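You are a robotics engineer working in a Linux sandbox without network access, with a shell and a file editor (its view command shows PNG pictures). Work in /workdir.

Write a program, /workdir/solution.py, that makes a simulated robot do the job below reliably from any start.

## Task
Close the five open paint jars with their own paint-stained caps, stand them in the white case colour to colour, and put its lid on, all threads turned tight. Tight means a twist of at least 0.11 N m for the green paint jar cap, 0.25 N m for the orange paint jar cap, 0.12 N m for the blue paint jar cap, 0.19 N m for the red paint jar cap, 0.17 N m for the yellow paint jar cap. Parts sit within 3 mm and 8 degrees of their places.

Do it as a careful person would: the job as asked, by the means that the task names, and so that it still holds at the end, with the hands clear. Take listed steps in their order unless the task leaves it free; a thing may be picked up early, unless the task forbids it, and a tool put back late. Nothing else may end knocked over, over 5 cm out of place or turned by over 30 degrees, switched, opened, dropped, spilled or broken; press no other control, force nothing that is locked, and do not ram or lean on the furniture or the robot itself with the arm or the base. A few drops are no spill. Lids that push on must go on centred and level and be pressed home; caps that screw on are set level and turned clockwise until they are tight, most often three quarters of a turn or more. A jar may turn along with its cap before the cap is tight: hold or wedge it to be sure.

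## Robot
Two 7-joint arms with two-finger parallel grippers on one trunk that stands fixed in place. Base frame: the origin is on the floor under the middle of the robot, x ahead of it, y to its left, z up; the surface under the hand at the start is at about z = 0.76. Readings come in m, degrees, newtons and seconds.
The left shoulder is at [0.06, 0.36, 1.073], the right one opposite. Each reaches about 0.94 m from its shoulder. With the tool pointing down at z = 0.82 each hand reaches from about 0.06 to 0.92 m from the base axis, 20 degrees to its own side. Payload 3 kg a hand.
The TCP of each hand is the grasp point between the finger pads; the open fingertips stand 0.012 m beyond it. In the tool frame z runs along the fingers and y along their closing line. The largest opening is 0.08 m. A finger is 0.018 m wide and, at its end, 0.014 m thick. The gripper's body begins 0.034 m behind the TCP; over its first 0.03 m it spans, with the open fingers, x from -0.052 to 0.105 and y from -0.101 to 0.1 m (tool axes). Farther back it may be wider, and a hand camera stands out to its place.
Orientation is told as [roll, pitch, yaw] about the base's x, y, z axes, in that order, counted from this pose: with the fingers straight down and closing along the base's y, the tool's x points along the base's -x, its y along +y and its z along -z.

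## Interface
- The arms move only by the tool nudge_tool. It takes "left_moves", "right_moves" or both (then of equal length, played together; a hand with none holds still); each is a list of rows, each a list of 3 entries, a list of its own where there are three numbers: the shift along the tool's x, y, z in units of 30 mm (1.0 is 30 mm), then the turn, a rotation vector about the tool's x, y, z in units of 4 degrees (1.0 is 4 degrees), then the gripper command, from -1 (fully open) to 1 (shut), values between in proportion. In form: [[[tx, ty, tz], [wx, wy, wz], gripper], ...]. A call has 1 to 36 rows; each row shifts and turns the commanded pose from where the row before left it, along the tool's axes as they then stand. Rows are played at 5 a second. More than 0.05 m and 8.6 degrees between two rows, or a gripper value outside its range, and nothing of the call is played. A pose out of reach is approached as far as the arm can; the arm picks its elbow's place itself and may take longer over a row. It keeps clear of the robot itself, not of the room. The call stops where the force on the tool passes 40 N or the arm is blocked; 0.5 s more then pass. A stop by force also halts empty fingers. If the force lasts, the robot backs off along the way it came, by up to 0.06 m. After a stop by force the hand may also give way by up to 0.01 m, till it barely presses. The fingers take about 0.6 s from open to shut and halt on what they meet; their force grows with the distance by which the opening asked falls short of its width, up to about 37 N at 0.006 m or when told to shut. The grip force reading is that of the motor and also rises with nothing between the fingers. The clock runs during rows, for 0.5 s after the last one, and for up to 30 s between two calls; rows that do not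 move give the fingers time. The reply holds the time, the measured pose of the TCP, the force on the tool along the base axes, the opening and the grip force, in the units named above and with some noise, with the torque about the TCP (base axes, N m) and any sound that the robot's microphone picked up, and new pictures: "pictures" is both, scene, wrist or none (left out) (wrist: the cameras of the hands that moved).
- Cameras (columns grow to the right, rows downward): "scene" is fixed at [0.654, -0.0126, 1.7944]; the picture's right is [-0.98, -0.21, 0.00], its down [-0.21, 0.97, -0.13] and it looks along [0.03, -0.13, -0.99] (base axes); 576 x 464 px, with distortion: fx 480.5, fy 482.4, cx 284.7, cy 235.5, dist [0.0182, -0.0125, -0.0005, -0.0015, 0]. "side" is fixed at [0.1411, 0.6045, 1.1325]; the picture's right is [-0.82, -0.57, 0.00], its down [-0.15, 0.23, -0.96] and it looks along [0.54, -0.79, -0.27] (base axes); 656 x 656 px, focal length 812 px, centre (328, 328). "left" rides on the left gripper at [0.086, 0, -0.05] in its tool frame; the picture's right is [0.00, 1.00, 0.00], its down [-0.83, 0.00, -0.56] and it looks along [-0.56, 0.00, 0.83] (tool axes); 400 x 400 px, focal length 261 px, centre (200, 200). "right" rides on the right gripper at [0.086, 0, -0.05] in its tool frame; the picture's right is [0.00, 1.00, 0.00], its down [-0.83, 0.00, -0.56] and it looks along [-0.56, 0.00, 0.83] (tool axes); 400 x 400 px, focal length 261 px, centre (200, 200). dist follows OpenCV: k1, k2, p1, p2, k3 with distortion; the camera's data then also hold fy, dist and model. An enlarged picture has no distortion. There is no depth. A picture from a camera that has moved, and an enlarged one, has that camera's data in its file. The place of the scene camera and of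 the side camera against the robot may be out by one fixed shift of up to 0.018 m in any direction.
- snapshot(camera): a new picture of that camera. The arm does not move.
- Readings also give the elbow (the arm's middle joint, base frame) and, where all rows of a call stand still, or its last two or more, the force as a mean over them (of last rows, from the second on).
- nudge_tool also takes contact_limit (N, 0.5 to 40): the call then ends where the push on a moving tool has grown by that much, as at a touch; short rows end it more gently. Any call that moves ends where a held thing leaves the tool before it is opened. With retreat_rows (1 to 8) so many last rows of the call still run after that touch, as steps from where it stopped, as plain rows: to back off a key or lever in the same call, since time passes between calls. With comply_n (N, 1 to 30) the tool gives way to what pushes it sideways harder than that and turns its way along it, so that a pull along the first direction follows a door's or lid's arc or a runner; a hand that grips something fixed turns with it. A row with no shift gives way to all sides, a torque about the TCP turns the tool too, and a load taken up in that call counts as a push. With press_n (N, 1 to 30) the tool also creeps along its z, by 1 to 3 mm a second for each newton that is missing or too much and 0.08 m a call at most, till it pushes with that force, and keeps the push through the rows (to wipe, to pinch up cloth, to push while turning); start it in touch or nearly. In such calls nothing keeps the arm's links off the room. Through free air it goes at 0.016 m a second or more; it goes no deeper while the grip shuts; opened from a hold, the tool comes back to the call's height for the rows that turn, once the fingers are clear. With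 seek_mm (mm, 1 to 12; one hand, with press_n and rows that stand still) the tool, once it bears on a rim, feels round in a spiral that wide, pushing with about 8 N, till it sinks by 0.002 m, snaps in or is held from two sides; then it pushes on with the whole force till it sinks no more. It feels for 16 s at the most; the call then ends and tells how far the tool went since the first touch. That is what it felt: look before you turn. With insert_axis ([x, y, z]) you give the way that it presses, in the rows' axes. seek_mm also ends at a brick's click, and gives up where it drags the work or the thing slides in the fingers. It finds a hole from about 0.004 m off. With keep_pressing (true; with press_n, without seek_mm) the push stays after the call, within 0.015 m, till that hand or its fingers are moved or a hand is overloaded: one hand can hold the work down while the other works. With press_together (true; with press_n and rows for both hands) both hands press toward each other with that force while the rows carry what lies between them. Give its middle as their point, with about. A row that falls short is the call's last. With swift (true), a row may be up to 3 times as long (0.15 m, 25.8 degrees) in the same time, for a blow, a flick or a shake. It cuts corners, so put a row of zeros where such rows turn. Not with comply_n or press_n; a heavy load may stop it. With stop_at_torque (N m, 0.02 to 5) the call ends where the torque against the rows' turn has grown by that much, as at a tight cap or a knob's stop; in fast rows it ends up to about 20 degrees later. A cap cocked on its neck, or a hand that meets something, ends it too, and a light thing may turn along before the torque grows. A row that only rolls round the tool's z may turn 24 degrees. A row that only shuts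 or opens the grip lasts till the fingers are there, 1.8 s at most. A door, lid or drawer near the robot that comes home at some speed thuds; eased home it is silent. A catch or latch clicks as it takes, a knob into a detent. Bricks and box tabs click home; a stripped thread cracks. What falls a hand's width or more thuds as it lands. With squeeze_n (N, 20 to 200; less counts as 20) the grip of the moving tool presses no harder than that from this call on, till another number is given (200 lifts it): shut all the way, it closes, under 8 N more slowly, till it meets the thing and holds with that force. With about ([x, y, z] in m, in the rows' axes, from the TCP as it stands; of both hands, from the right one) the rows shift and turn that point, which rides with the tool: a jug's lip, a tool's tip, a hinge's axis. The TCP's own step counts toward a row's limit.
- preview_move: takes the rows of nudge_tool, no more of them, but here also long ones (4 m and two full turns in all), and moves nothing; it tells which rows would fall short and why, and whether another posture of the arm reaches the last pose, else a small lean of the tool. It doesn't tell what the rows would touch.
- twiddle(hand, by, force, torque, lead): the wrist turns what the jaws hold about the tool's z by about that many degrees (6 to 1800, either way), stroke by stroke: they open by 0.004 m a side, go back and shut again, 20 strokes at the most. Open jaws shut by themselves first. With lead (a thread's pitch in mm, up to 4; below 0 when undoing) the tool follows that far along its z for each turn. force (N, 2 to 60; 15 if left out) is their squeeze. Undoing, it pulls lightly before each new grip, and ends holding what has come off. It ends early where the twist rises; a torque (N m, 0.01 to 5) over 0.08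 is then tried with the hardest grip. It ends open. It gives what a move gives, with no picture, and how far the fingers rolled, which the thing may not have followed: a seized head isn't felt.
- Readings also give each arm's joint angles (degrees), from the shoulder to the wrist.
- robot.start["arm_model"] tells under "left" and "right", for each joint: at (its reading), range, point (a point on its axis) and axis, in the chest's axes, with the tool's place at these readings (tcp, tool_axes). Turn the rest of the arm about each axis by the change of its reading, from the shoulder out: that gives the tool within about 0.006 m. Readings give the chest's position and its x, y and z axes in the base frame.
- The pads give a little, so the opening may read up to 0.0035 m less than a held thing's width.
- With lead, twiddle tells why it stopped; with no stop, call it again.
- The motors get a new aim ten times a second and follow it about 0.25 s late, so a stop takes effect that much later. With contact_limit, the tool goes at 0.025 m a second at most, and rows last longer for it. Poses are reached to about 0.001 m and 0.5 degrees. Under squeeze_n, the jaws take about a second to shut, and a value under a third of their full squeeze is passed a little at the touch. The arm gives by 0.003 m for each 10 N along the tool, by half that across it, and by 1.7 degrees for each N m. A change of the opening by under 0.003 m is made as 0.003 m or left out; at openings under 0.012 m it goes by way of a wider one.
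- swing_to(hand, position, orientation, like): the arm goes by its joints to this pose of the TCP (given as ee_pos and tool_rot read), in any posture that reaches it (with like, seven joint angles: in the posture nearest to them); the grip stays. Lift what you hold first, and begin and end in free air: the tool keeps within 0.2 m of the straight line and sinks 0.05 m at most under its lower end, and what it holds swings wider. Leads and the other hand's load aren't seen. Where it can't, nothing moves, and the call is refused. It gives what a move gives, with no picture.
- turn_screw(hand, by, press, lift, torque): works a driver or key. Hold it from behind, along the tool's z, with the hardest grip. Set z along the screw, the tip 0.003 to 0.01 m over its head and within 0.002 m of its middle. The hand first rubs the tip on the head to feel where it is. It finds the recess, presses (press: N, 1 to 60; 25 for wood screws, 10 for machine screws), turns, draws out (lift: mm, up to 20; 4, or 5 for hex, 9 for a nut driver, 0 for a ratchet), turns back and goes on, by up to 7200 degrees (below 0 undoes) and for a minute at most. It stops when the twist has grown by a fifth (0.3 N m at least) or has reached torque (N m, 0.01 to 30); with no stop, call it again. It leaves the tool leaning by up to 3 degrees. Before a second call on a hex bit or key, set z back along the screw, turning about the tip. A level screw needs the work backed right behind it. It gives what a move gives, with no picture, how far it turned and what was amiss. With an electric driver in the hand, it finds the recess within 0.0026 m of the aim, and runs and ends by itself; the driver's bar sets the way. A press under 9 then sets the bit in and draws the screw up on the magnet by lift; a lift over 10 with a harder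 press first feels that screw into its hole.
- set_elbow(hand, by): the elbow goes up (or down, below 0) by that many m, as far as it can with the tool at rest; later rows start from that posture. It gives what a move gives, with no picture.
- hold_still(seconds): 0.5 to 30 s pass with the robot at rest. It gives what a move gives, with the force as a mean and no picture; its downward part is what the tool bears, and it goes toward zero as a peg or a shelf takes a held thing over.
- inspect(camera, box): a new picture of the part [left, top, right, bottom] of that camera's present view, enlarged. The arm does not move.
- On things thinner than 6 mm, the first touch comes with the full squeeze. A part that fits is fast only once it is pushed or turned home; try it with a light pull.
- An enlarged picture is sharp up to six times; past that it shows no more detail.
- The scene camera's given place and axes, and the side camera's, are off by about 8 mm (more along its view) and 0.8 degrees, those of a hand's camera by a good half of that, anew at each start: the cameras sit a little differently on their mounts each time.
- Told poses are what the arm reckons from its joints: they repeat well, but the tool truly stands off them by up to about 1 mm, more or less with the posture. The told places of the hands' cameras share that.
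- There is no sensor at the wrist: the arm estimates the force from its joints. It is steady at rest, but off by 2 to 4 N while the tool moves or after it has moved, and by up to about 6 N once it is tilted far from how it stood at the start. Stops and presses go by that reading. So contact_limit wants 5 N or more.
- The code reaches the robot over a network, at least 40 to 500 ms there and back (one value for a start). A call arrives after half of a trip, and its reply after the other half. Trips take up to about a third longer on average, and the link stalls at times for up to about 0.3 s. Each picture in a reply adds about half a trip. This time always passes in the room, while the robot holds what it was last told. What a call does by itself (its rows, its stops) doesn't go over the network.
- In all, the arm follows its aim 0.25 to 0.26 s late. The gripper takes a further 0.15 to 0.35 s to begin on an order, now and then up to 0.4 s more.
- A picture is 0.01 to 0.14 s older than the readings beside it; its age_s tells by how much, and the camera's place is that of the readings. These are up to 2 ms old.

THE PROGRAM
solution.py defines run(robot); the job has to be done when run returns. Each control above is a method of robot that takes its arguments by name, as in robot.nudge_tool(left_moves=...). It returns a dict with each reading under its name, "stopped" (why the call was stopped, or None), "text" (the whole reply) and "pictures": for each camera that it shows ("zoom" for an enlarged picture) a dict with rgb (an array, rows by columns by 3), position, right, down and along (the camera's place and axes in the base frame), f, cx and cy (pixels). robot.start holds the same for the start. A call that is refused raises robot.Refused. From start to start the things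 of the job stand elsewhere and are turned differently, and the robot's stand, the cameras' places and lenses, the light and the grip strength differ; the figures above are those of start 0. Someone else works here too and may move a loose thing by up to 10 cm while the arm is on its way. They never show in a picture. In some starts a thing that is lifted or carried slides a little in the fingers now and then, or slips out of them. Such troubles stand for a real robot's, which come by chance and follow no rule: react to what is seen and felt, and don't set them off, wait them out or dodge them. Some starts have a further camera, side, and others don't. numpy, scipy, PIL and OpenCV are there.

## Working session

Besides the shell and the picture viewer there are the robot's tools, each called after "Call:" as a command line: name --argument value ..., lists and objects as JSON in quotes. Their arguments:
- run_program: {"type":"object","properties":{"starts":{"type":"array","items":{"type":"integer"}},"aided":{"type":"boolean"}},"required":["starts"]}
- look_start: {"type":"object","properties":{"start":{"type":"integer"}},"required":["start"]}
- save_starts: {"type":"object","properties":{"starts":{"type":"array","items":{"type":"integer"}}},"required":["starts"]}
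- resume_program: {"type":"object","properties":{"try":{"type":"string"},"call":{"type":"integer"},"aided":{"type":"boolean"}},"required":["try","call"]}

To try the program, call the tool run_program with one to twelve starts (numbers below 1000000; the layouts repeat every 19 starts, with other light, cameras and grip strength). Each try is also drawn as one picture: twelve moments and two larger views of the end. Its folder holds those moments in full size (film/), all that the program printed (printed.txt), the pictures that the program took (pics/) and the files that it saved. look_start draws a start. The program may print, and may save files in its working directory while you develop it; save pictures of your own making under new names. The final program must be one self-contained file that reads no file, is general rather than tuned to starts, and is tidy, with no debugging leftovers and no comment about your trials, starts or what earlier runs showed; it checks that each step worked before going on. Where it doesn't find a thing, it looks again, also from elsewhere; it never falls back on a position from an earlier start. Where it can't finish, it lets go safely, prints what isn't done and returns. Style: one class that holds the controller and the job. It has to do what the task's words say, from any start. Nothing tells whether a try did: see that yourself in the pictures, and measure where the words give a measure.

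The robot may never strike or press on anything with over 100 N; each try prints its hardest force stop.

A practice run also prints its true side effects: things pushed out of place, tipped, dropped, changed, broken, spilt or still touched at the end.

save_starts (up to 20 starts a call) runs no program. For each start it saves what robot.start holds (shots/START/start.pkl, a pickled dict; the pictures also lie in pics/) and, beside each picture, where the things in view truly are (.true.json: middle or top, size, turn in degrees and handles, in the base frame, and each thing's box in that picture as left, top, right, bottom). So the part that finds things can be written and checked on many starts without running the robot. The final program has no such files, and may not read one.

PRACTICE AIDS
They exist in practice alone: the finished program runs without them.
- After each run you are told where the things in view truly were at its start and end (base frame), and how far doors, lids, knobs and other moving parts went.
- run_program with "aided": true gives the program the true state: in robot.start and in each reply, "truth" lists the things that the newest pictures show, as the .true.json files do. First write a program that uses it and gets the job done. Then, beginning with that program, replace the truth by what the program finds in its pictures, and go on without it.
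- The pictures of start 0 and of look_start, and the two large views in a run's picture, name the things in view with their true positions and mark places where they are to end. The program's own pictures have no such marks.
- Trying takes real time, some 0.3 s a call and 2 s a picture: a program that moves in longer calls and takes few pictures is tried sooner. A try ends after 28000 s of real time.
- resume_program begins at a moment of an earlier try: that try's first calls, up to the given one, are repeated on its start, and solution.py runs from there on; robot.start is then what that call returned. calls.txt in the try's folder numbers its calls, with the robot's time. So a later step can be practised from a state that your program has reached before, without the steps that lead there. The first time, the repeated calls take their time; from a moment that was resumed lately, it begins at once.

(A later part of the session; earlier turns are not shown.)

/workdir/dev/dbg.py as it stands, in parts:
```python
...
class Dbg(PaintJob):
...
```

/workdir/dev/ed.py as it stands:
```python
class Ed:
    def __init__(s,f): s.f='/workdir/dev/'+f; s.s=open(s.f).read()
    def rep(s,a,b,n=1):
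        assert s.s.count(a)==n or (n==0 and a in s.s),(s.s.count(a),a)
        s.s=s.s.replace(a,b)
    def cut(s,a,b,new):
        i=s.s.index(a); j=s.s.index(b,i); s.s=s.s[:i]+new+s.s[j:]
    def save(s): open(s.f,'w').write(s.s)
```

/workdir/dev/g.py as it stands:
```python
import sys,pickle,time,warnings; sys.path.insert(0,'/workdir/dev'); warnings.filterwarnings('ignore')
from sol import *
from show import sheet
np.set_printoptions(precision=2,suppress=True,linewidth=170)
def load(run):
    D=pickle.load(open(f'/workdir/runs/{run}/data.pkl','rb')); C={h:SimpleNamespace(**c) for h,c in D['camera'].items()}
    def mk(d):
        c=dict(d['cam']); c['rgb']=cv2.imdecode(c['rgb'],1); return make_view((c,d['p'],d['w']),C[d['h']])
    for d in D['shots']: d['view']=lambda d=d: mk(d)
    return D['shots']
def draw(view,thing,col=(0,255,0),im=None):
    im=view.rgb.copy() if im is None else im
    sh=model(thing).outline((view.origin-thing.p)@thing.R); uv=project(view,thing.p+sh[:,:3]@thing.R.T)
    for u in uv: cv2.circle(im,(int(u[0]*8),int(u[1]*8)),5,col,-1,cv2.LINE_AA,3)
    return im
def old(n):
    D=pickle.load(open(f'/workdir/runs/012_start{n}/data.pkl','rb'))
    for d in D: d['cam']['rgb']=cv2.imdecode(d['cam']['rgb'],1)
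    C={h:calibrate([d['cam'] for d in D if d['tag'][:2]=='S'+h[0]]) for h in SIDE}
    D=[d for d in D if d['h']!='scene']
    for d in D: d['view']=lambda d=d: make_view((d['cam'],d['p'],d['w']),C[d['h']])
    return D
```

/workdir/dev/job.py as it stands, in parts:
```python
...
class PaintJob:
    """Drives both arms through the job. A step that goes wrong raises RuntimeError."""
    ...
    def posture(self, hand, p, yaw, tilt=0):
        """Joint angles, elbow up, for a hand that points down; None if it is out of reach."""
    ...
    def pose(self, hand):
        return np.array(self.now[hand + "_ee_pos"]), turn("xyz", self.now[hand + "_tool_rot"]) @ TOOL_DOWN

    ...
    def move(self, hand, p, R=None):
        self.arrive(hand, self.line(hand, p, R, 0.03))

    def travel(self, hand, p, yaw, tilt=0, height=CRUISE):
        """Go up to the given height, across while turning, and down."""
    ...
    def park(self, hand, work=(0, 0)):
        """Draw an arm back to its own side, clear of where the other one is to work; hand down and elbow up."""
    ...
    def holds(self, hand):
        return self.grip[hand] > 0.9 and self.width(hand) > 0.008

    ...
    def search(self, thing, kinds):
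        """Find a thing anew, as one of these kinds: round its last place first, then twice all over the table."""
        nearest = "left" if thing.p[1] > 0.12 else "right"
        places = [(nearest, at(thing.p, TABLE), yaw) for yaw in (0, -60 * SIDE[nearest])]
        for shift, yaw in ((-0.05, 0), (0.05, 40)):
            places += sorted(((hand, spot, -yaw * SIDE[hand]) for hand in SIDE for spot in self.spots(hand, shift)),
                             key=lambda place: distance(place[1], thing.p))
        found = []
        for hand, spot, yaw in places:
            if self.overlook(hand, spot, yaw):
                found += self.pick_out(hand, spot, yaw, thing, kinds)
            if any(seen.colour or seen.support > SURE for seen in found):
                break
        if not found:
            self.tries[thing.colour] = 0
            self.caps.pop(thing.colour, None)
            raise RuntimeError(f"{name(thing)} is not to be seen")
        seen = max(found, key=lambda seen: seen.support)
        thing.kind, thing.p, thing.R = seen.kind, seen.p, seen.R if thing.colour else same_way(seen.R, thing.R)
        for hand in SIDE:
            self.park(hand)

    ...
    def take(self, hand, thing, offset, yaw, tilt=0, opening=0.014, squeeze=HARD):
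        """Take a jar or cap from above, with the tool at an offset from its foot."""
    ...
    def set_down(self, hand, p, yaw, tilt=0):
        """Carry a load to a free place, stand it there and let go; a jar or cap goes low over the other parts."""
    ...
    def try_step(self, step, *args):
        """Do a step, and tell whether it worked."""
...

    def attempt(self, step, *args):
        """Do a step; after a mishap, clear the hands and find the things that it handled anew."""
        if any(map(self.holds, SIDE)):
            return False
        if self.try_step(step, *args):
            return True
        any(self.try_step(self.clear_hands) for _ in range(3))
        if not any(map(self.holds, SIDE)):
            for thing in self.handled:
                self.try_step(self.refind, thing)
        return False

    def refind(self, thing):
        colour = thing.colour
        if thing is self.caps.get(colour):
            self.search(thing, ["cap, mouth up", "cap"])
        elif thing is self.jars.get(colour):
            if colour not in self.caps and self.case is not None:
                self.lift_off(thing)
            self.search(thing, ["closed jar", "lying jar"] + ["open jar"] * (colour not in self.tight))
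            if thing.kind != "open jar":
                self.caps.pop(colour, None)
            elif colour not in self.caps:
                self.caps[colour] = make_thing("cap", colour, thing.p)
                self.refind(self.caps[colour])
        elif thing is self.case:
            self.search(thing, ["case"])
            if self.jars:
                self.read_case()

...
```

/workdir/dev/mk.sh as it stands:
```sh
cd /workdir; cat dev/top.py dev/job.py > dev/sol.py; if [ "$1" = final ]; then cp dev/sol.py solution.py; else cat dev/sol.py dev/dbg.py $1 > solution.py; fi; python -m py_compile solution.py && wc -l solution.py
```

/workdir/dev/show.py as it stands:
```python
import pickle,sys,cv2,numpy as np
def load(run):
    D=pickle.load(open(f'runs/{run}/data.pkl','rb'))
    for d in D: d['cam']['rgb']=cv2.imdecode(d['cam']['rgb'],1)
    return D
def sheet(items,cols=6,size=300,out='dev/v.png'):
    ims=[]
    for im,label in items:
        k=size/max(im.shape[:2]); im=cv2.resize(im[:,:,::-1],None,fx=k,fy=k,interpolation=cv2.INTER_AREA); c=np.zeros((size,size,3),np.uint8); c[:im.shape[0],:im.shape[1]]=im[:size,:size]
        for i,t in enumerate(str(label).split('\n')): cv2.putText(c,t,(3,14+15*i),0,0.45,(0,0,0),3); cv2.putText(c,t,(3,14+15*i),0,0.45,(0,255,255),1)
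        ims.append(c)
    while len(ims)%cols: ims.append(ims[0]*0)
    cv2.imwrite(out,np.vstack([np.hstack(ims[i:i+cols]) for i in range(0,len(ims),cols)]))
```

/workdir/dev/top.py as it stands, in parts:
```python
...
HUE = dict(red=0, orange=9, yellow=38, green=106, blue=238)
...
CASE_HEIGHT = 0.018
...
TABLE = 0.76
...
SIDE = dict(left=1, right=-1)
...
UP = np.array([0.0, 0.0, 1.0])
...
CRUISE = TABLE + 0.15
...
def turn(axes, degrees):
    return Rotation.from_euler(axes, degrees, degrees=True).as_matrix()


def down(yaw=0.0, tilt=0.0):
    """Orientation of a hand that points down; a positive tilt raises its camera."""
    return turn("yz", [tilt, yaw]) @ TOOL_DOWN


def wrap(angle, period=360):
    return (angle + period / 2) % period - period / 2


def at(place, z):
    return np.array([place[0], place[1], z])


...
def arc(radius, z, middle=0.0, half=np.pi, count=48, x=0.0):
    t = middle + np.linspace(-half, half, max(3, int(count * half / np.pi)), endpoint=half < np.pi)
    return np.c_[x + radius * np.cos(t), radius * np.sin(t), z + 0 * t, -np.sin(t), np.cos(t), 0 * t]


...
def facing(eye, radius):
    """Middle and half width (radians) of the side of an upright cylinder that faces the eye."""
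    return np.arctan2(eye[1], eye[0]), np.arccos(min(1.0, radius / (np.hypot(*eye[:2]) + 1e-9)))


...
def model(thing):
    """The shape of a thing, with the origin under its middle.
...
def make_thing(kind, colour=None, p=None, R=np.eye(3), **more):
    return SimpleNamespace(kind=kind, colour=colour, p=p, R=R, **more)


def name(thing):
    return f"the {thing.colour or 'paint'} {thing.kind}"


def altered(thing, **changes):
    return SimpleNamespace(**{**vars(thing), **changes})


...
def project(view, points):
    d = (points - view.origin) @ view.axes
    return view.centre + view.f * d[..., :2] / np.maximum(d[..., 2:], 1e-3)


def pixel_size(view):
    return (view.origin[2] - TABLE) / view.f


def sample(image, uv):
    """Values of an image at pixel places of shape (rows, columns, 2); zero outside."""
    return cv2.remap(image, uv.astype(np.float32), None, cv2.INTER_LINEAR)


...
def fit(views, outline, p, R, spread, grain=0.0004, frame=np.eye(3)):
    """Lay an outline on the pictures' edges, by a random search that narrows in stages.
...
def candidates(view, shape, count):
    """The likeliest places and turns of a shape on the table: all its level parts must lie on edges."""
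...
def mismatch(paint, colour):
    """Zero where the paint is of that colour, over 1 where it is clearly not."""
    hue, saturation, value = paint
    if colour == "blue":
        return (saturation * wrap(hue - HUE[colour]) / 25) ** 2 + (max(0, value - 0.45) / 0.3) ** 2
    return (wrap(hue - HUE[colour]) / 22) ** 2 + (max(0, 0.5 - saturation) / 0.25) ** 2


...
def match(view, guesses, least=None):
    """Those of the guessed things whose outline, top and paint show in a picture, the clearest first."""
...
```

```bash
cd /workdir/dev; cat > ed15.py <<'EOF'
from ed import Ed
e=Ed('job.py')
e.cut('    def attempt(self, step, *args):','    def refind(self, thing):',
'''    def free_hands(self):
        any(self.try_step(self.clear_hands) for _ in range(3))
        return not any(map(self.holds, SIDE))

    def attempt(self, step, *args):
        """Do a step; after a mishap, clear the hands and find the things that it handled anew, or give them up."""
        if any(map(self.holds, SIDE)):
            return False
        if self.try_step(step, *args):
            return True
        for thing in self.handled:
            if not any(self.free_hands() and self.try_step(self.refind, thing) for _ in range(2)):
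                self.tries[thing.colour] = 0
                self.caps.pop(thing.colour, None)
        self.free_hands()
        return False

''')
e.rep('''            self.tries[thing.colour] = 0
            self.caps.pop(thing.colour, None)
            raise RuntimeError(f"{name(thing)} is not to be seen")''','''            raise RuntimeError(f"{name(thing)} is not to be seen")''')
e.rep('''        any(self.try_step(self.clear_hands) for _ in range(3))
        undone''','''        self.free_hands()
        undone''')
e.save()
EOF
python ed15.py; cat tip.py; cat room.py
```

```text
# ---- practice harness: tips closed jars out of the fingers early in their carry
_tipped = set()
def _travel(s, hand, p, yaw, tilt=0, height=CRUISE):
    fs = [f.function for f in _insp.stack(0)[1:5] if f.function != 'w']
    if fs[:2] == ['hover', 'stow'] and s.holds(hand) and s.handled[-1].colour not in _tipped:
        _tipped.add(s.handled[-1].colour)
        rng = np.random.default_rng(int(abs(s.robot.start['left_ee_pos'][0]) * 1e4) + len(_tipped))
        a, R = s.pose(hand); way = at(p - a, 0) / distance(p, a)
        axis = turn('z', rng.uniform(0, 360))[:, 0]
        s.move(hand, at(a, TABLE + 0.115))
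        s.move(hand, at(a + way * rng.uniform(0, 0.025), TABLE + 0.11), Rotation.from_rotvec(axis * rng.uniform(18, 32), degrees=True).as_matrix() @ R)
        L('HARNESS slip', s.handled[-1].colour, s.pose(hand)[0])
        for g in (-0.3, 1.0):
            s.now = s.robot.nudge_tool(**{hand + '_moves': [[[0, 0, 0], [0, 0, 0], g]]})
        s.move(hand, s.pose(hand)[0], R)
        raise RuntimeError('harness drop')
    PaintJob.travel(s, hand, p, yaw, tilt, height)
Dbg.travel = _travel

# ---- practice harness: pretends that some jars are out of the right hand's reach or hemmed in
_forced = {}
def _posture(s, hand, p, yaw, tilt=0):
    fs = [f.function for f in _insp.stack(0)[1:3]]
    if hand == 'right' and fs[0] in ('make_room', 'plan_grip'):
        for c in ('green', 'red'):
            j = s.jars.get(c)
            if j is not None and distance(j.p, p) < 0.02 and distance(_forced.setdefault(c, j.p), p) < 0.02 and (c == 'green' or fs[0] == 'make_room'): return None
        j = s.jars.get('yellow')
        if j is not None and len(s.tight) == 5 and distance(j.p, p) < 0.02 and distance(_forced.setdefault('yellow', j.p), p) < 0.02: return None
    return PaintJob.posture(s, hand, p, yaw, tilt)
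Dbg.posture = _posture
```

```bash
cd /workdir/dev; cat > onc2.py <<'EOF'

# ---- practice harness: drops jars over the case and near the right shoulder, and blocks a set-down place
_drops = {}; _once = set(); _rng = []
def _travel(s, hand, p, yaw, tilt=0, height=CRUISE):
    if not _rng: _rng.append(np.random.default_rng(int(abs(s.robot.start['left_ee_pos'][0]) * 1e4)))
    rng = _rng[0]
    fs = [f.function for f in _insp.stack(0)[1:5] if f.function != 'w']
    if fs[:2] == ['hover', 'stow'] and s.holds(hand) and _drops.get(s.handled[-1].colour, 0) < 2:
        c = s.handled[-1].colour; _drops[c] = _drops.get(c, 0) + 1; case = s.case
        while True:
            o = np.array([rng.uniform(-0.09, 0.09), rng.uniform(-0.02, 0.02), 0])
            if all(abs(o[0] - x) > 0.02 for x in case.filled): break
        PaintJob.travel(s, hand, case.p + case.R @ o + 0.105 * UP, yaw, height=TABLE + 0.105)
        for g in (-0.3, 1.0): s.now = s.robot.nudge_tool(right_moves=[[[0, 0, 0], [0, 0, 0], g]])
        s.move(hand, s.pose(hand)[0] + 0.02 * UP)
        raise RuntimeError(f'harness drop {c}')
    PaintJob.travel(s, hand, p, yaw, tilt, height)
Dbg.travel = _travel
_stow = Dbg.stow
def _stow2(s, jar):
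    if 'hole' not in _once and jar.kind == 'closed jar' and s.posture('left', jar.p + 0.1 * UP, -60) is not None:
        _once.add('hole'); s.handled = [jar]
        spot = np.array([_rng[0].uniform(0.28, 0.33), _rng[0].uniform(-0.26, -0.2), TABLE])
        s.park('right', spot)
        s.take('left', jar, 0.04 * UP, 0)
        s.travel('left', spot + 0.075 * UP, -60)
        s.move('left', spot + 0.07 * UP, turn('z', _rng[0].uniform(0, 360)) @ turn('x', 0) @ turn('z', 0) @ np.eye(3) if False else Rotation.from_rotvec(turn('z', _rng[0].uniform(0, 360))[:, 0] * 28, degrees=True).as_matrix() @ down(-60))
        for g in (-0.3, 1.0): s.now = s.robot.nudge_tool(left_moves=[[[0, 0, 0], [0, 0, 0], g]])
        s.move('left', spot + 0.13 * UP, down(-60))
        raise RuntimeError(f'harness drop near the shoulder {jar.colour}')
    _stow(s, jar)
Dbg.stow = _stow2
def _set_down(s, hand, p, yaw, tilt=0):
    if _insp.stack(0)[1].function == 'tighten' and 'block' not in _once and len(s.tight) == 2:
        _once.add('block'); p = at(s.lid.p if s.posture('right', s.lid.p + 0.1 * UP, yaw) is not None and s.lid.p[1] < 0.17 else s.case.p + s.case.R @ [0.019, 0, 0], p[2]); print('harness block', p)
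    PaintJob.set_down(s, hand, p, yaw, tilt)
Dbg.set_down = _set_down
_perch = perch
def perch(views, case, jar):
    s = _job[0]; r = _perch(views, case, jar)
    s.robot.snapshot(camera='right')
    j = _T[f'{jar.colour} paint jar']; local = (np.array(j['centre']) - case.p) @ case.R
    print('  perch', jar.colour, 'sup %.2f' % r[2], 'grip', ((r[0] - case.p) @ case.R * 1000).round(), 'true', (local * 1000).round(), j['tilt'])
    return r
EOF
cd ..; sh dev/mk.sh dev/onc2.py; awk 'length>120{print FILENAME": "FNR}' dev/top.py dev/job.py
```

```text
1692 solution.py
```

Call:
run_program --starts '[30016,30011,20003,20009]' --aided true

```text
start 30016: the program ran to its end; ended at 3763 s after 2248 calls; force stops 0; side effects: none; picture: runs/040_start30016/film.png
truly, at the start (base frame, m): paint case middle [0.462, -0.072, 0.769], turned -118.0 degrees; red paint jar middle [0.565, -0.036, 0.779], turned -90.0 degrees; orange paint jar middle [0.565, -0.172, 0.779], turned -90.0 degrees; yellow paint jar middle [0.565, 0.032, 0.779], turned -90.0 degrees; green paint jar middle [0.565, 0.1, 0.779], turned -90.0 degrees; blue paint jar middle [0.565, -0.104, 0.779], turned -90.0 degrees; paint case lid middle [0.56, 0.195, 0.782], turned -179.0 degrees; red paint jar cap middle [0.758, -0.302, 0.766], turned -90.0 degrees; orange paint jar cap middle [0.784, -0.252, 0.766], turned -90.0 degrees; yellow paint jar cap middle [0.758, -0.235, 0.766], turned -90.0 degrees; green paint jar cap middle [0.788, -0.283, 0.766], turned -90.0 degrees; blue paint jar cap middle [0.815, -0.264, 0.766], turned -90.0 degrees; glue gun trigger middle [0.601, -0.332, 0.78], slid to -0.0 (shut 0.0, open 0.014); glue gun middle [0.616, -0.316, 0.782],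 turned 7.0 degrees; glue gun stand middle [0.68, -0.335, 0.79], turned to 0.0 degrees (shut 0.0, open 80.0); toy wheel middle [0.684, -0.138, 0.763], turned -90.0 degrees
truly, at the end (base frame, m): paint case middle [0.462, -0.072, 0.769], turned -118.0 degrees; red paint jar middle [0.48, -0.039, 0.783], turned -45.0 degrees; orange paint jar middle [0.462, -0.072, 0.783], turned 139.0 degrees; yellow paint jar middle [0.466, -0.238, 0.775], turned -36.0 degrees; green paint jar middle [0.444, -0.106, 0.783], turned 7.0 degrees; blue paint jar middle [0.41, -0.228, 0.779], turned 39.0 degrees; paint case lid middle [0.56, 0.195, 0.782], turned -179.0 degrees; red paint jar cap middle [0.48, -0.039, 0.799], turned 179.0 degrees; orange paint jar cap middle [0.462, -0.072, 0.799], turned -130.0 degrees; yellow paint jar cap middle [0.456, -0.251, 0.775], turned 144.0 degrees; green paint jar cap middle [0.444, -0.106, 0.799], turned -132.0 degrees; blue paint jar cap middle [0.41, -0.228, 0.795], turned -125.0 degrees; sponge middle [0.51, 0.34, 0.776]; glue gun middle [0.616, -0.316, 0.782], turned 7.0 degrees; glue gun trigger middle [0.601, -0.332, 0.78], slid to -0.0 (shut 0.0, open 0.014); sanding block middle [0.515, 0.52, 0.775], turned -96.0 degrees
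truly, parts that move: glue gun trigger slides from 0 (shut) to 14 (open) mm: -0 at the start, -0 to -0 on the way, -0 at the end; glue gun stand turns from 0 (shut) to 80 (open) degrees: 0 at the start, 0 to 0 on the way, 0 at the end; rear axle turns from 0 (shut) to 360 (open) degrees: 0 at the start, 0 to 0 on the way, 0 at the end; steel box lid turns from 0 (shut) to 105 (open) degrees: -0 at the start, -0 to -0 on the way, -0 at the end; front axle turns from 0 (shut) to 360 (open) degrees: 0 at the start, 0 to 0 on the way, 0 at the end
perch red sup 0.43 grip [59. -2. 44.] true [-197.   61.   19.] 0
1270 s: the red closed jar is not to be seen
1291 s: the right hand was stopped: stopped in row 4 (right hand): the held thing left the tool; the commanded pose is now the measured one
  perch orange sup 0.45 grip [60. -2. 44.] true [ -32. -180.   15.] 90
1438 s: harness drop orange
  perch orange sup 0.62 grip [-60.  10.  58.] true [-59.  10.  37.] 0
1604 s: harness drop yellow
  perch yellow sup 0.68 grip [-38.  -0.  44.] true [-37.  -1.  23.] 0
1666 s: something stands where the right hand was to put its part
  perch yellow sup 0.40 grip [-2. -0. 44.] true [-161.  -30.   19.] 0
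1734 s: harness drop yellow
  perch yellow sup 0.68 grip [-32. -14.  58.] true [-31. -15.  37.] 0
1862 s: harness drop green
  perch green sup 0.66 grip [-54.  -7.  58.] true [-52.  -8.  37.] 0
1955 s: the right hand was stopped: stopped in row 5 (right hand): the held thing left the tool; the commanded pose is now the measured one
  perch green sup 0.36 grip [-38.   2.  44.] true [-166.  -24.   19.] 0
2056 s: harness drop blue
  perch blue sup 0.37 grip [ 69. -20.  44.] true [ 65. -18.  37.] 0
2235 s: the blue closed jar is not to be seen
  perch blue sup 0.38 grip [ 67. -20.  44.] true [ 65. -18.  37.] 0
2400 s: the blue closed jar is not to be seen
2417 s: the red closed jar is not where it was
  perch red sup 0.49 grip [ 64. -18.  58.] true [39. -1. 23.] 0
2604 s: the red closed jar is not to be seen
  perch red sup 0.31 grip [-74.  -1.  44.] true [39. -1. 23.] 0
2756 s: the red closed jar is not to be seen
2772 s: the blue closed jar is not where it was
  perch blue sup 0.36 grip [65. 11. 45.] true [-161.  -28.   19.] 0
2923 s: the blue closed jar is not to be seen
  perch blue sup 0.36 grip [66. 11. 45.] true [-161.  -28.   19.] 0
3085 s: the blue closed jar is not to be seen
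3104 s: the right hand did not get hold of its part
  perch red sup 0.31 grip [-75.  -3.  44.] true [39. -1. 23.] 0
3252 s: the red closed jar is not to be seen
  perch red sup 0.33 grip [-75.  -1.  44.] true [39. -1. 23.] 0
3420 s: the red closed jar is not to be seen
3428 s: the blue closed jar is not where it was
  perch blue sup 0.31 grip [-70.  13.  45.] true [-161.  -29.   19.] 0
3590 s: the blue closed jar is not to be seen
  perch blue sup 0.29 grip [-76.  -1.  44.] true [-161.  -29.   19.] 0
3753 s: the blue closed jar is not to be seen
Not done: the red jar is not in the case; the blue jar is not in the case; the lid is not on.

start 30011: the program ran to its end; ended at 2473 s after 1259 calls; force stops 0; side effects: none; picture: runs/040_start30011/film.png
truly, at the start (base frame, m): paint case middle [0.471, -0.098, 0.769], turned -101.0 degrees; red paint jar middle [0.565, -0.036, 0.779], turned -90.0 degrees; orange paint jar middle [0.565, -0.172, 0.779], turned -90.0 degrees; yellow paint jar middle [0.565, 0.032, 0.779], turned -90.0 degrees; green paint jar middle [0.565, 0.1, 0.779], turned -90.0 degrees; blue paint jar middle [0.565, -0.104, 0.779], turned -90.0 degrees; paint case lid middle [0.491, 0.162, 0.782], turned -80.0 degrees; red paint jar cap middle [0.758, -0.302, 0.766], turned -90.0 degrees; orange paint jar cap middle [0.784, -0.252, 0.766], turned -90.0 degrees; yellow paint jar cap middle [0.758, -0.235, 0.766], turned -90.0 degrees; green paint jar cap middle [0.788, -0.283, 0.766], turned -90.0 degrees; blue paint jar cap middle [0.815, -0.264, 0.766], turned -90.0 degrees; sponge middle [0.51, 0.34, 0.776]; glue gun trigger middle [0.601, -0.332, 0.78], slid to -0.0 (shut 0.0, open 0.014); glue gun middle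 [0.616, -0.316, 0.782], turned 7.0 degrees; glue gun stand middle [0.68, -0.335, 0.79], turned to 0.0 degrees (shut 0.0, open 80.0)
truly, at the end (base frame, m): paint case middle [0.47, -0.099, 0.769], turned -100.0 degrees; red paint jar middle [0.483, -0.024, 0.783], turned -24.0 degrees; orange paint jar middle [0.477, -0.062, 0.783], turned -33.0 degrees; yellow paint jar middle [0.47, -0.1, 0.783], turned 68.0 degrees; green paint jar middle [0.464, -0.136, 0.783], turned 50.0 degrees; blue paint jar middle [0.457, -0.173, 0.783], turned 109.0 degrees; paint case lid middle [0.47, -0.099, 0.788], turned -100.0 degrees; red paint jar cap middle [0.483, -0.024, 0.799], turned -159.0 degrees; orange paint jar cap middle [0.477, -0.062, 0.799], turned -174.0 degrees; yellow paint jar cap middle [0.47, -0.1, 0.799], turned -3.0 degrees; green paint jar cap middle [0.464, -0.136, 0.799], turned -75.0 degrees; blue paint jar cap middle [0.457, -0.173, 0.799], turned 35.0 degrees; sponge middle [0.51, 0.34, 0.776]; glue gun middle [0.616, -0.316, 0.782], turned 7.0 degrees; glue gun trigger middle [0.601, -0.332, 0.78], slid to -0.0 (shut 0.0, open 0.014); sanding block middle [0.515, 0.52, 0.775], turned -96.0 degrees
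truly, parts that move: glue gun trigger slides from 0 (shut) to 14 (open) mm: -0 at the start, -0 to -0 on the way, -0 at the end; glue gun stand turns from 0 (shut) to 80 (open) degrees: 0 at the start, 0 to 0 on the way, 0 at the end; rear axle turns from 0 (shut) to 360 (open) degrees: 0 at the start, 0 to 0 on the way, 0 at the end; steel box lid turns from 0 (shut) to 105 (open) degrees: -0 at the start, -0 to -0 on the way, -0 at the end; front axle turns from 0 (shut) to 360 (open) degrees: 0 at the start, 0 to 0 on the way, 0 at the end
harness block [0.4905 0.1632 0.8029]
398 s: something stands where the right hand was to put its part
  perch yellow sup 0.50 grip [61.  4. 45.] true [-72.  87.  19.] 0
1014 s: harness drop near the shoulder red
  perch red sup 0.48 grip [61.  2. 45.] true [-123.  126.   19.] 0
1163 s: harness drop red
  perch red sup 0.66 grip [-61. -13.  58.] true [-62. -12.  37.] 0
1270 s: harness drop red
  perch red sup 0.62 grip [-10. -13.  58.] true [-11. -13.  37.] 0
1409 s: harness drop orange
  perch orange sup 0.68 grip [-9. 16. 44.] true [-4.  6. 28.] 47
1512 s: harness drop orange
  perch orange sup 0.65 grip [ 26. -18.  58.] true [ 25. -17.  37.] 0
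1650 s: harness drop yellow
  perch yellow sup 0.66 grip [-75.  -1.  44.] true [-76.  -0.  23.] 0
1755 s: harness drop yellow
  perch yellow sup 0.67 grip [-61.  10.  58.] true [-62.  11.  37.] 0
1886 s: harness drop green
  perch green sup 0.66 grip [-59.   4.  45.] true [-71.   2.  27.] 43
2036 s: harness drop green
  perch green sup 0.68 grip [-65. -10.  45.] true [-73.  -2.  27.] 39
2176 s: harness drop blue
  perch blue sup 0.31 grip [-76.   2.  44.] true [-85. -74.  15.] 88
2308 s: harness drop blue
  perch blue sup 0.70 grip [-71. -12.  58.] true [-73. -11.  37.] 0
Done: the jars are closed tight, in the case and under the lid.

start 20003: the program ran to its end; ended at 2896 s after 1375 calls; force stops 0; side effects: none; picture: runs/040_start20003/film.png
truly, at the start (base frame, m): paint case middle [0.462, -0.072, 0.769], turned -118.0 degrees; red paint jar middle [0.565, -0.036, 0.779], turned -90.0 degrees; orange paint jar middle [0.565, -0.172, 0.779], turned -90.0 degrees; yellow paint jar middle [0.565, 0.032, 0.779], turned -90.0 degrees; green paint jar middle [0.565, 0.1, 0.779], turned -90.0 degrees; blue paint jar middle [0.565, -0.104, 0.779], turned -90.0 degrees; paint case lid middle [0.56, 0.195, 0.782], turned -179.0 degrees; red paint jar cap middle [0.758, -0.302, 0.766], turned -90.0 degrees; orange paint jar cap middle [0.784, -0.252, 0.766], turned -90.0 degrees; yellow paint jar cap middle [0.758, -0.235, 0.766], turned -90.0 degrees; green paint jar cap middle [0.788, -0.283, 0.766], turned -90.0 degrees; blue paint jar cap middle [0.815, -0.264, 0.766], turned -90.0 degrees; glue gun trigger middle [0.601, -0.332, 0.78], slid to -0.0 (shut 0.0, open 0.014); glue gun middle [0.616, -0.316, 0.782], turned 7.0 degrees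; glue gun stand middle [0.68, -0.335, 0.79], turned to 0.0 degrees (shut 0.0, open 80.0); sponge middle [0.51, 0.34, 0.776]
truly, at the end (base frame, m): paint case middle [0.448, -0.059, 0.769], turned -115.0 degrees; red paint jar middle [0.48, 0.01, 0.783], turned -127.0 degrees; orange paint jar middle [0.464, -0.024, 0.783], turned -92.0 degrees; yellow paint jar middle [0.448, -0.058, 0.783], turned 6.0 degrees; green paint jar middle [0.432, -0.093, 0.783], turned 3.0 degrees; blue paint jar middle [0.416, -0.129, 0.783], turned -25.0 degrees; paint case lid middle [0.448, -0.059, 0.788], turned -115.0 degrees; red paint jar cap middle [0.48, 0.01, 0.799], turned 96.0 degrees; orange paint jar cap middle [0.464, -0.024, 0.799], turned 179.0 degrees; yellow paint jar cap middle [0.448, -0.058, 0.799], turned -106.0 degrees; green paint jar cap middle [0.432, -0.093, 0.799], turned -120.0 degrees; blue paint jar cap middle [0.416, -0.129, 0.799], turned 171.0 degrees; sponge middle [0.51, 0.34, 0.776]; glue gun middle [0.616, -0.316, 0.782], turned 7.0 degrees; glue gun trigger middle [0.601, -0.332, 0.78], slid to -0.0 (shut 0.0, open 0.014); sanding block middle [0.515, 0.52, 0.775], turned -96.0 degrees
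truly, parts that move: glue gun trigger slides from 0 (shut) to 14 (open) mm: -0 at the start, -0 to -0 on the way, -0 at the end; glue gun stand turns from 0 (shut) to 80 (open) degrees: 0 at the start, 0 to 0 on the way, 0 at the end; rear axle turns from 0 (shut) to 360 (open) degrees: 0 at the start, 0 to 0 on the way, 0 at the end; steel box lid turns from 0 (shut) to 105 (open) degrees: -0 at the start, -0 to -0 on the way, -0 at the end; front axle turns from 0 (shut) to 360 (open) degrees: 0 at the start, 0 to 0 on the way, 0 at the end
harness block [ 0.4729 -0.0562  0.8025]
401 s: something stands where the right hand was to put its part
  perch orange sup 0.49 grip [-1.  2. 44.] true [-163.  -27.   19.] 0
1028 s: harness drop near the shoulder red
  perch red sup 0.47 grip [63.  7. 45.] true [-188.   59.   19.] 0
1182 s: harness drop red
  perch red sup 0.69 grip [-9. 16. 43.] true [-2.  7. 28.] 49
1299 s: harness drop red
  perch red sup 0.71 grip [35. 19. 43.] true [37.  7. 28.] 52
1451 s: harness drop orange
  perch orange sup 0.73 grip [-92.   2.  45.] true [-82.   2.  28.] 42
1653 s: harness drop orange
  perch orange sup 0.74 grip [-56.  -1.  58.] true [-56.  -0.  37.] 0
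1799 s: harness drop yellow
  perch yellow sup 0.72 grip [-84. -11.  58.] true [-85. -11.  37.] 0
1913 s: harness drop yellow
  perch yellow sup 0.76 grip [-65.  15.  58.] true [-66.  15.  37.] 0
2056 s: harness drop green
  perch green sup 0.71 grip [-65.  12.  58.] true [-65.  13.  37.] 0
2172 s: harness drop green
  perch green sup 0.65 grip [-88. -11.  58.] true [-88. -11.  37.] 0
2419 s: the green closed jar is not to be seen
  perch green sup 0.48 grip [-37.   3.  44.] true [-92.  87.  19.] 0
2547 s: harness drop blue
  perch blue sup 0.72 grip [-66.  12.  58.] true [-66.  12.  37.] 0
2652 s: harness drop blue
  perch blue sup 0.30 grip [-66.  10.  45.] true [-139.   16.   15.] 88
Done: the jars are closed tight, in the case and under the lid.

start 20009: the program ran to its end; ended at 2942 s after 1575 calls; force stops 0; side effects: none; picture: runs/040_start20009/film.png
truly, at the start (base frame, m): paint case middle [0.464, -0.063, 0.769], turned -83.0 degrees; red paint jar middle [0.565, -0.036, 0.779], turned -90.0 degrees; orange paint jar middle [0.565, -0.172, 0.779], turned -90.0 degrees; yellow paint jar middle [0.565, 0.032, 0.779], turned -90.0 degrees; green paint jar middle [0.565, 0.1, 0.779], turned -90.0 degrees; blue paint jar middle [0.573, -0.091, 0.779], turned -91.0 degrees; paint case lid middle [0.486, 0.161, 0.782], turned -103.0 degrees; red paint jar cap middle [0.758, -0.302, 0.766], turned -90.0 degrees; orange paint jar cap middle [0.784, -0.252, 0.766], turned -90.0 degrees; yellow paint jar cap middle [0.758, -0.235, 0.766], turned -90.0 degrees; green paint jar cap middle [0.788, -0.283, 0.766], turned -90.0 degrees; blue paint jar cap middle [0.82, -0.255, 0.766], turned -91.0 degrees; glue gun trigger middle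 [0.601, -0.332, 0.78], slid to -0.0 (shut 0.0, open 0.014); glue gun middle [0.617, -0.316, 0.782], turned 7.0 degrees; wooden plaque middle [0.63, 0.345, 0.766], turned -86.0 degrees; glue gun stand middle [0.68, -0.335, 0.79], turned to 0.0 degrees (shut 0.0, open 80.0)
truly, at the end (base frame, m): paint case middle [0.456, -0.063, 0.769], turned -82.0 degrees; red paint jar middle [0.45, -0.025, 0.783], turned 78.0 degrees; orange paint jar middle [0.445, 0.012, 0.783], turned -134.0 degrees; yellow paint jar middle [0.457, -0.062, 0.783], turned 98.0 degrees; green paint jar middle [0.462, -0.102, 0.783], turned 104.0 degrees; blue paint jar middle [0.466, -0.138, 0.783], turned 58.0 degrees; paint case lid middle [0.456, -0.063, 0.788], turned -81.0 degrees; red paint jar cap middle [0.45, -0.025, 0.799], turned -59.0 degrees; orange paint jar cap middle [0.445, 0.012, 0.799], turned 86.0 degrees; yellow paint jar cap middle [0.457, -0.062, 0.799], turned 27.0 degrees; green paint jar cap middle [0.462, -0.102, 0.799], turned -23.0 degrees; blue paint jar cap middle [0.466, -0.138, 0.799], turned -3.0 degrees; sponge middle [0.51, 0.34, 0.776]; glue gun middle [0.617, -0.316, 0.782], turned 7.0 degrees; glue gun trigger middle [0.601, -0.332, 0.78], slid to -0.0 (shut 0.0, open 0.014); sanding block middle [0.515, 0.52, 0.775], turned -96.0 degrees
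truly, parts that move: glue gun trigger slides from 0 (shut) to 14 (open) mm: -0 at the start, -0 to -0 on the way, -0 at the end; glue gun stand turns from 0 (shut) to 80 (open) degrees: 0 at the start, 0 to 0 on the way, 0 at the end; rear axle turns from 0 (shut) to 360 (open) degrees: 0 at the start, 0 to 0 on the way, 0 at the end; steel box lid turns from 0 (shut) to 105 (open) degrees: -0 at the start, -0 to -0 on the way, -0 at the end; front axle turns from 0 (shut) to 360 (open) degrees: 0 at the start, 0 to 0 on the way, 0 at the end
harness block [0.4851 0.1621 0.8033]
433 s: something stands where the right hand was to put its part
  perch green sup 0.45 grip [-38.   1.  44.] true [-85.  89.  19.] 0
1019 s: harness drop near the shoulder red
  perch red sup 0.44 grip [59. -1. 45.] true [-105.  156.   19.] 0
1209 s: the red closed jar is not to be seen
  perch red sup 0.45 grip [58. -1. 45.] true [-105.  156.   19.] 0
1408 s: the red closed jar is not to be seen
1434 s: harness drop orange
  perch orange sup 0.59 grip [-16.  14.  41.] true [-5.  4. 28.] 59
1581 s: harness drop orange
  perch orange sup 0.45 grip [-38.   1.  44.] true [-155.   62.   15.] 90
1793 s: harness drop yellow
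  perch yellow sup 0.74 grip [-42. -17.  58.] true [-43. -18.  37.] 0
1860 s: something stands where the right hand was to put its part
  perch yellow sup 0.44 grip [-38.   1.  44.] true [-19.  92.  19.] 0
1936 s: harness drop yellow
  perch yellow sup 0.59 grip [66. -9. 58.] true [ 66. -10.  37.] 0
2075 s: harness drop green
  perch green sup 0.65 grip [-29. -15.  43.] true [-35.  -6.  28.] 46
2190 s: harness drop green
  perch green sup 0.71 grip [-28.  13.  44.] true [-35.   5.  28.] 45
2316 s: harness drop blue
  perch blue sup 0.68 grip [-70.  10.  58.] true [-69.   9.  37.] 0
2413 s: harness drop blue
  perch blue sup 0.64 grip [89.  5. 58.] true [90.  4. 37.] 0
2533 s: the red closed jar is not where it was
  perch red sup 0.22 grip [93. -0. 42.] true [38. -0. 23.] 0
2684 s: harness drop red
  perch red sup 0.71 grip [ 75. -16.  58.] true [38.  0. 23.] 0
2778 s: harness drop red
  perch red sup 0.65 grip [ 83. -15.  58.] true [38.  0. 23.] 0
Done: the jars are closed tight, in the case and under the lid.
```

```bash
cd /workdir; for r in 040_start20009 040_start30016 040_start20003; do echo == $r; grep -v "fit perch" runs/$r/log.txt | awk '/SEARCH.*(red|green) closed/{n++; c=0} n>0&&c++<9' | grep -E "SEARCH|scan|measure|MISHAP" | cut -c1-210 | head -22; done
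```

```text
== 040_start20009
 459.8 SEARCH call 279 green closed jar [0.5675 0.1002] 0 ['closed jar', 'lying jar'] [30.2, 2.6, 7.0, 133.0, -13.9, 51.2, -50.6]
 481.6   scan right [0.5675 0.1002] zooms 0 []
 489.6   scan right [0.5675 0.1002] zooms 0 []
 502.9   scan left [0.47 0.17] zooms 0 []
 510.1   scan left [0.75 0.17] zooms 0 []
 522.6   scan right [ 0.47 -0.11] zooms 1 [('closed j', [0.384, -0.158], 0.67, None)]
 531.2   measure green closed jar [ 0.3845 -0.1583] 0 [ 0.2 -0.8  0. ] [0.73, 0.73, 0.17] 
1038.0 SEARCH call 572 red closed jar [ 0.5681 -0.0363] 0 ['closed jar', 'lying jar'] [4.4, 3.4, 32.9, 132.6, -16.0, 51.8, -49.0]
1062.6   scan right [ 0.5681 -0.0363] zooms 0 []
1072.0   scan right [ 0.5681 -0.0363] zooms 0 []
1081.2   scan right [ 0.47 -0.11] zooms 0 []
1091.4   scan right [ 0.75 -0.11] zooms 1 []
1105.5   scan left [0.47 0.17] zooms 0 []
1113.2   scan left [0.75 0.17] zooms 0 []
1126.3   scan right [ 0.47 -0.39] zooms 0 []
1134.3   scan right [ 0.75 -0.39] zooms 1 []
1255.3 SEARCH call 679 red closed jar [ 0.5681 -0.0363] 0 ['closed jar', 'lying jar'] [-22.2, 37.0, 63.4, 127.9, -49.5, 45.3, -21.9]
1264.3   scan right [ 0.5681 -0.0363] zooms 0 []
1272.6   scan right [ 0.5681 -0.0363] zooms 0 []
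1280.9   scan right [ 0.47 -0.11] zooms 0 []
1290.6   scan right [ 0.75 -0.11] zooms 1 []
1303.3   scan left [0.47 0.17] zooms 0 []
== 040_start30016
 952.3 SEARCH call 516 red closed jar [ 0.5655 -0.0331] 0 ['closed jar', 'lying jar'] [34.5, 18.6, 3.7, 127.9, -2.0, 33.6, -22.2]
 957.7   scan right [ 0.5655 -0.0331] zooms 0 []
 966.2   scan right [ 0.5655 -0.0331] zooms 0 []
 974.7   scan right [ 0.47 -0.11] zooms 0 []
 983.5   scan right [ 0.75 -0.11] zooms 1 []
 996.9   scan left [0.47 0.17] zooms 0 []
1004.2   scan left [0.75 0.17] zooms 0 []
1016.1   scan right [ 0.47 -0.39] zooms 0 []
1024.8   scan right [ 0.75 -0.39] zooms 1 []
1114.1 SEARCH call 619 red closed jar [ 0.5655 -0.0331] 0 ['closed jar', 'lying jar'] [10.0, 2.5, 26.3, 132.3, -7.6, 56.1, -21.1]
1137.4   scan right [ 0.5655 -0.0331] zooms 0 []
1145.4   scan right [ 0.5655 -0.0331] zooms 0 []
1153.2   scan right [ 0.47 -0.11] zooms 0 []
1162.1   scan right [ 0.75 -0.11] zooms 1 [('lying ja', [0.653, -0.092], 0.43, 21)]
1174.9   scan left [0.47 0.17] zooms 0 []
1181.2   scan left [0.75 0.17] zooms 0 []
1193.0   scan right [ 0.47 -0.39] zooms 0 []
1201.3   scan right [ 0.75 -0.39] zooms 1 []
1925.8 SEARCH call 1040 green closed jar [ 0.41 -0.23] 0 ['closed jar', 'lying jar'] [-21.2, 1.4, 40.8, 161.0, -2.8, 17.8, -67.8]
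1930.8   scan right [ 0.41 -0.23] zooms 2 [('cap', [0.414, -0.231], 0.85, None), ('closed j', [0.465, -0.201], 0.77, None)]
1939.8   measure green closed jar [ 0.4645 -0.1996] 0 [-0.   1.8  0. ] [0.77, 0.77, 0.77, 0.18] 
1948.3   measure green closed jar [ 0.4655 -0.199 ] 0 [1.  0.6 0. ] [0.75, 0.75, 0.26, 0.12, 0.13] 
== 040_start20003
1080.3 SEARCH call 517 red closed jar [ 0.5649 -0.0389] 0 ['closed jar', 'lying jar'] [6.2, 22.1, 32.1, 127.1, -20.0, 35.4, -9.1]
1086.1   scan right [ 0.5649 -0.0389] zooms 0 []
1096.5   scan right [ 0.5649 -0.0389] zooms 0 []
1107.1   scan right [ 0.47 -0.11] zooms 1 [('closed j', [0.324, -0.211], 0.8, None)]
1125.5   measure red closed jar [ 0.3195 -0.2113] 0 [-4.2 -0.6  0. ] [0.74, 0.74, 0.74, 0.24] 
1139.0   measure red closed jar [ 0.3202 -0.2098] 0 [0.7 1.4 0. ] [0.71, 0.71, 0.71, 0.19, 0.17] 
1259.4 SEARCH call 594 red closed jar [ 0.34  -0.115] 0 ['closed jar', 'lying jar'] [-7.2, -0.1, 48.5, 161.1, 0.6, 19.0, -49.3]
1264.9   scan right [ 0.34  -0.115] zooms 1 [('closed j', [0.348, -0.1], 0.78, None)]
1274.0   measure red closed jar [ 0.3462 -0.0991] 0 [-2.   0.5  0. ] [0.81, 0.81, 0.81] 
1285.1   measure red closed jar [ 0.346  -0.0997] 0 [-0.2 -0.6  0. ] [0.79, 0.79, 0.26] 
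1299.1 MISHAP 617 harness drop red ['_stow2', 'stow', 'hover', '_travel'] [-22.0, -27.5, 23.5, 159.1, 14.4, 47.3, -10.7] [20.0, 15.0, 16.6, 130.4, -7.6, 35.2, -19.6]
1302.4 SEARCH call 618  case [ 0.4623 -0.0731] 62 ['case'] [3.2, -25.8, -3.5, 159.6, -1.8, 46.1, -68.7]
1378.1 SEARCH call 647 red closed jar [ 0.46  -0.205] 0 ['closed jar', 'lying jar'] [-14.7, 8.9, 33.5, 150.6, -13.3, 22.4, -59.1]
1384.7   scan right [ 0.46  -0.205] zooms 1 [('closed j', [0.469, -0.199], 0.76, None)]
1395.7   measure red closed jar [ 0.4673 -0.1987] 0 [-1.8  0.4  0. ] [0.77, 0.77, 0.36, 0.22, 0.28] 
1405.7   measure red closed jar [ 0.4667 -0.1988] 0 [-0.6 -0.1  0. ] [0.76, 0.76, 0.23, 0.11] 
1414.9   measure red well [0.4803 0.0065] 0 [-11.1   6.6   0. ] [0.89, 0.9, 0.94] 
1416.5   measure red well [0.4799 0.0073] 0 [-0.4  0.8  0. ] [0.88, 0.88, 0.91] 
2121.0 SEARCH call 992 green closed jar [ 0.41 -0.23] 0 ['closed jar', 'lying jar'] [-28.0, 2.2, 47.2, 160.8, -4.5, 17.8, -66.7]
2126.7   scan right [ 0.41 -0.23] zooms 2 [('cap', [0.417, -0.231], 0.86, None), ('lying ja', [0.547, -0.285], 0.4, 44)]
2141.1   scan right [ 0.41 -0.23] zooms 1 [('closed j', [0.411, -0.229], 0.7, None)]
2150.9   measure green closed jar [ 0.4102 -0.2307] 0 [-1.1 -2.   0. ] [0.76, 0.76, 0.34] 
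```

```bash
cd /workdir/dev; cat top.py job.py > sol.py; cat > p1.py <<'EOF'
from g import *
import collections
for run in ('040_start30011','040_start20003','040_start20009','040_start30016'):
    D=load(run); res=collections.defaultdict(list)
    for d in D:
        if not (d['tag'].startswith('measure') and ('pick_out' in d['tag'] or 'take<stow' in d['tag'])): continue
        v=d['view']()
        best=None
        for c in HUE:
            j=d['T'].get(c+' paint jar'); 
            if not j or j['tilt']>5 or abs(j['centre'][2]-0.779)>0.001: continue
            e=np.linalg.norm(project(v,np.array(j['centre']))-200)
            if e<45: best=c,np.array(j['centre'])
        if not best: continue
        c,p=best; jar=make_thing('closed jar',c,at(p,TABLE)); f=match(v,[jar])
        if not f: continue
        p=f[0].p; mid=facing(v.origin-p,0.015)[0]; row=[]
        for zs in ((0.002,0.0245,0.0255),(0.0235,0.0245,0.0255)):
            pts=p+np.vstack([arc(0.0145,z,mid,0.7) for z in zs])[:,:3]
            rgb=np.median(sample(v.rgb,project(v,pts)[None])[0],0)/v.white
            h,s,val=colorsys.rgb_to_hsv(*rgb+1e-3); row+= [wrap(360*h),s,val/np.percentile(v.rgb,75),mismatch((360*h,s,val/np.percentile(v.rgb,75)),c)]
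        res[c].append(row)
    for c,r in res.items():
        r=np.array(r); print(run[-5:],c,len(r),'min',r.min(0),'max',r.max(0))
EOF
python p1.py
```

```text
30011 yellow 6 min [30.83  0.55  0.81  0.06 31.56  0.56  0.81  0.05] max [32.58  0.61  0.92  0.11 32.95  0.61  0.92  0.09]
30011 red 6 min [-1.82  0.45  0.63  0.   -2.5   0.46  0.64  0.01] max [-0.09  0.5   0.76  0.05 -0.65  0.5   0.77  0.04]
30011 orange 5 min [3.9  0.5  0.72 0.04 3.58 0.5  0.72 0.02] max [4.8  0.53 0.84 0.05 5.84 0.57 0.85 0.06]
30011 green 4 min [113.22   0.24   0.48   0.75 118.26   0.25   0.48   0.96] max [119.05   0.3    0.58   1.42 120.81   0.31   0.58   1.46]
30011 blue 4 min [-130.71    0.09    0.37    0.   -131.43    0.09    0.36    0.  ] max [-107.06    0.12    0.4     0.   -123.03    0.12    0.4     0.  ]
20003 orange 5 min [2.66 0.47 0.71 0.06 2.36 0.47 0.71 0.05] max [3.71 0.54 0.77 0.1  4.   0.54 0.78 0.1 ]
20003 red 6 min [-2.65  0.41  0.6   0.01 -3.64  0.44  0.6   0.01] max [-1.44  0.48  0.77  0.12 -2.    0.5   0.79  0.09]
20003 yellow 5 min [30.77  0.56  0.81  0.05 31.19  0.56  0.81  0.05] max [33.12  0.61  0.9   0.11 33.3   0.61  0.9   0.1 ]
20003 green 5 min [117.61   0.22   0.47   1.37 116.42   0.25   0.47   1.23] max [128.92   0.28   0.56   2.04 126.39   0.28   0.53   1.76]
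20003 blue 4 min [-131.18    0.09    0.39    0.   -134.11    0.09    0.37    0.  ] max [-106.47    0.12    0.4     0.   -126.56    0.14    0.41    0.  ]
20009 green 6 min [123.11   0.24   0.49   1.31 123.71   0.27   0.49   1.34] max [125.7    0.3    0.65   1.82 129.81   0.3    0.65   1.97]
20009 orange 6 min [2.78 0.46 0.64 0.04 1.79 0.47 0.65 0.05] max [4.52 0.53 0.83 0.09 3.87 0.53 0.84 0.11]
20009 red 3 min [-3.18  0.44  0.64  0.03 -4.41  0.44  0.64  0.04] max [-3.02  0.47  0.68  0.08 -3.72  0.49  0.68  0.09]
20009 yellow 5 min [31.02  0.54  0.76  0.05 31.63  0.54  0.78  0.03] max [33.24  0.59  1.2   0.1  34.2   0.6   1.2   0.08]
20009 blue 5 min [-164.97    0.02    0.28    0.   -149.2     0.04    0.28    0.  ] max [ 52.29   0.15   0.41   0.02 172.01   0.14   0.41   0.01]
30016 yellow 6 min [32.65  0.54  0.85  0.04 32.55  0.55  0.85  0.03] max [33.45  0.59  1.02  0.06 34.47  0.59  1.02  0.06]
30016 orange 4 min [2.88 0.48 0.69 0.04 2.22 0.48 0.69 0.07] max [4.56 0.53 0.81 0.09 3.36 0.53 0.83 0.1 ]
30016 red 2 min [-3.66  0.44  0.57  0.06 -3.4   0.44  0.6   0.03] max [-2.68  0.46  0.62  0.08 -2.67  0.47  0.62  0.06]
30016 green 3 min [117.98   0.25   0.53   1.33 123.57   0.24   0.52   1.31] max [124.9    0.3    0.58   1.62 128.52   0.3    0.56   1.99]
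30016 blue 2 min [-138.73    0.11    0.43    0.01 -136.47    0.13    0.43    0.  ] max [-135.77    0.13    0.44    0.01 -131.65    0.14    0.44    0.01]
```

```bash
cd /workdir/dev; cat > p2.py <<'EOF'
from g import *
D=load('040_start30016'); ds=[d for d in D if d['tag'].startswith('lift_off') and 2056<d['t']<2130][:3]
V=[d['view']() for d in ds]; T=ds[-1]['T']; 
T=[d for d in D if d['t']>ds[-1]['t']][0]['T']
j=T['blue paint jar']; print(j, T['paint case'])
jar=make_thing('closed jar','blue',np.array(j['centre'])-0.019*UP)
cv2.imwrite('v.png',np.hstack([cv2.resize(draw(v,jar),(500,500)) for v in V])[...,::-1])
print(fit(V,model(jar).outline,jar.p,np.eye(3),[0.003,0.003,0,0,0,0],1.3*pixel_size(V[0])))
for v in V:
    print([(p[:2]-jar.p[:2]).round(3).tolist() for p,R in candidates(altered(v,origin=v.origin-CASE_HEIGHT*UP),model(jar),8)])
EOF
python p2.py
```

```text
{'name': 'blue paint jar', 'centre': [0.507, -0.024, 0.797], 'size': [0.03, 0.03, 0.038], 'yaw': 11.0, 'tilt': 0, 'foot_top_z': [0.778, 0.816]} {'name': 'paint case', 'centre': [0.462, -0.072, 0.769], 'size': [0.204, 0.053, 0.018], 'yaw': -118.0, 'tilt': 0, 'foot_top_z': [0.76, 0.778]}
(array([ 0.51, -0.03,  0.78]), array([[1., 0., 0.],
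       [0., 1., 0.],
       [0., 0., 1.]]), 0.5348872800508463)
[[-0.09, -0.097], [-0.031, 0.013], [-0.037, -0.014], [-0.003, -0.002], [-0.054, -0.044], [-0.046, -0.015], [-0.071, -0.076], [-0.032, 0.02]]
[[-0.049, -0.05], [-0.078, -0.107], [-0.063, -0.079], [-0.002, -0.002], [-0.032, -0.02], [-0.018, 0.005], [0.002, -0.033]]
[[-0.082, -0.119], [-0.067, -0.09], [-0.049, -0.056], [-0.081, -0.124], [0.0, -0.002], [-0.032, -0.026]]
```

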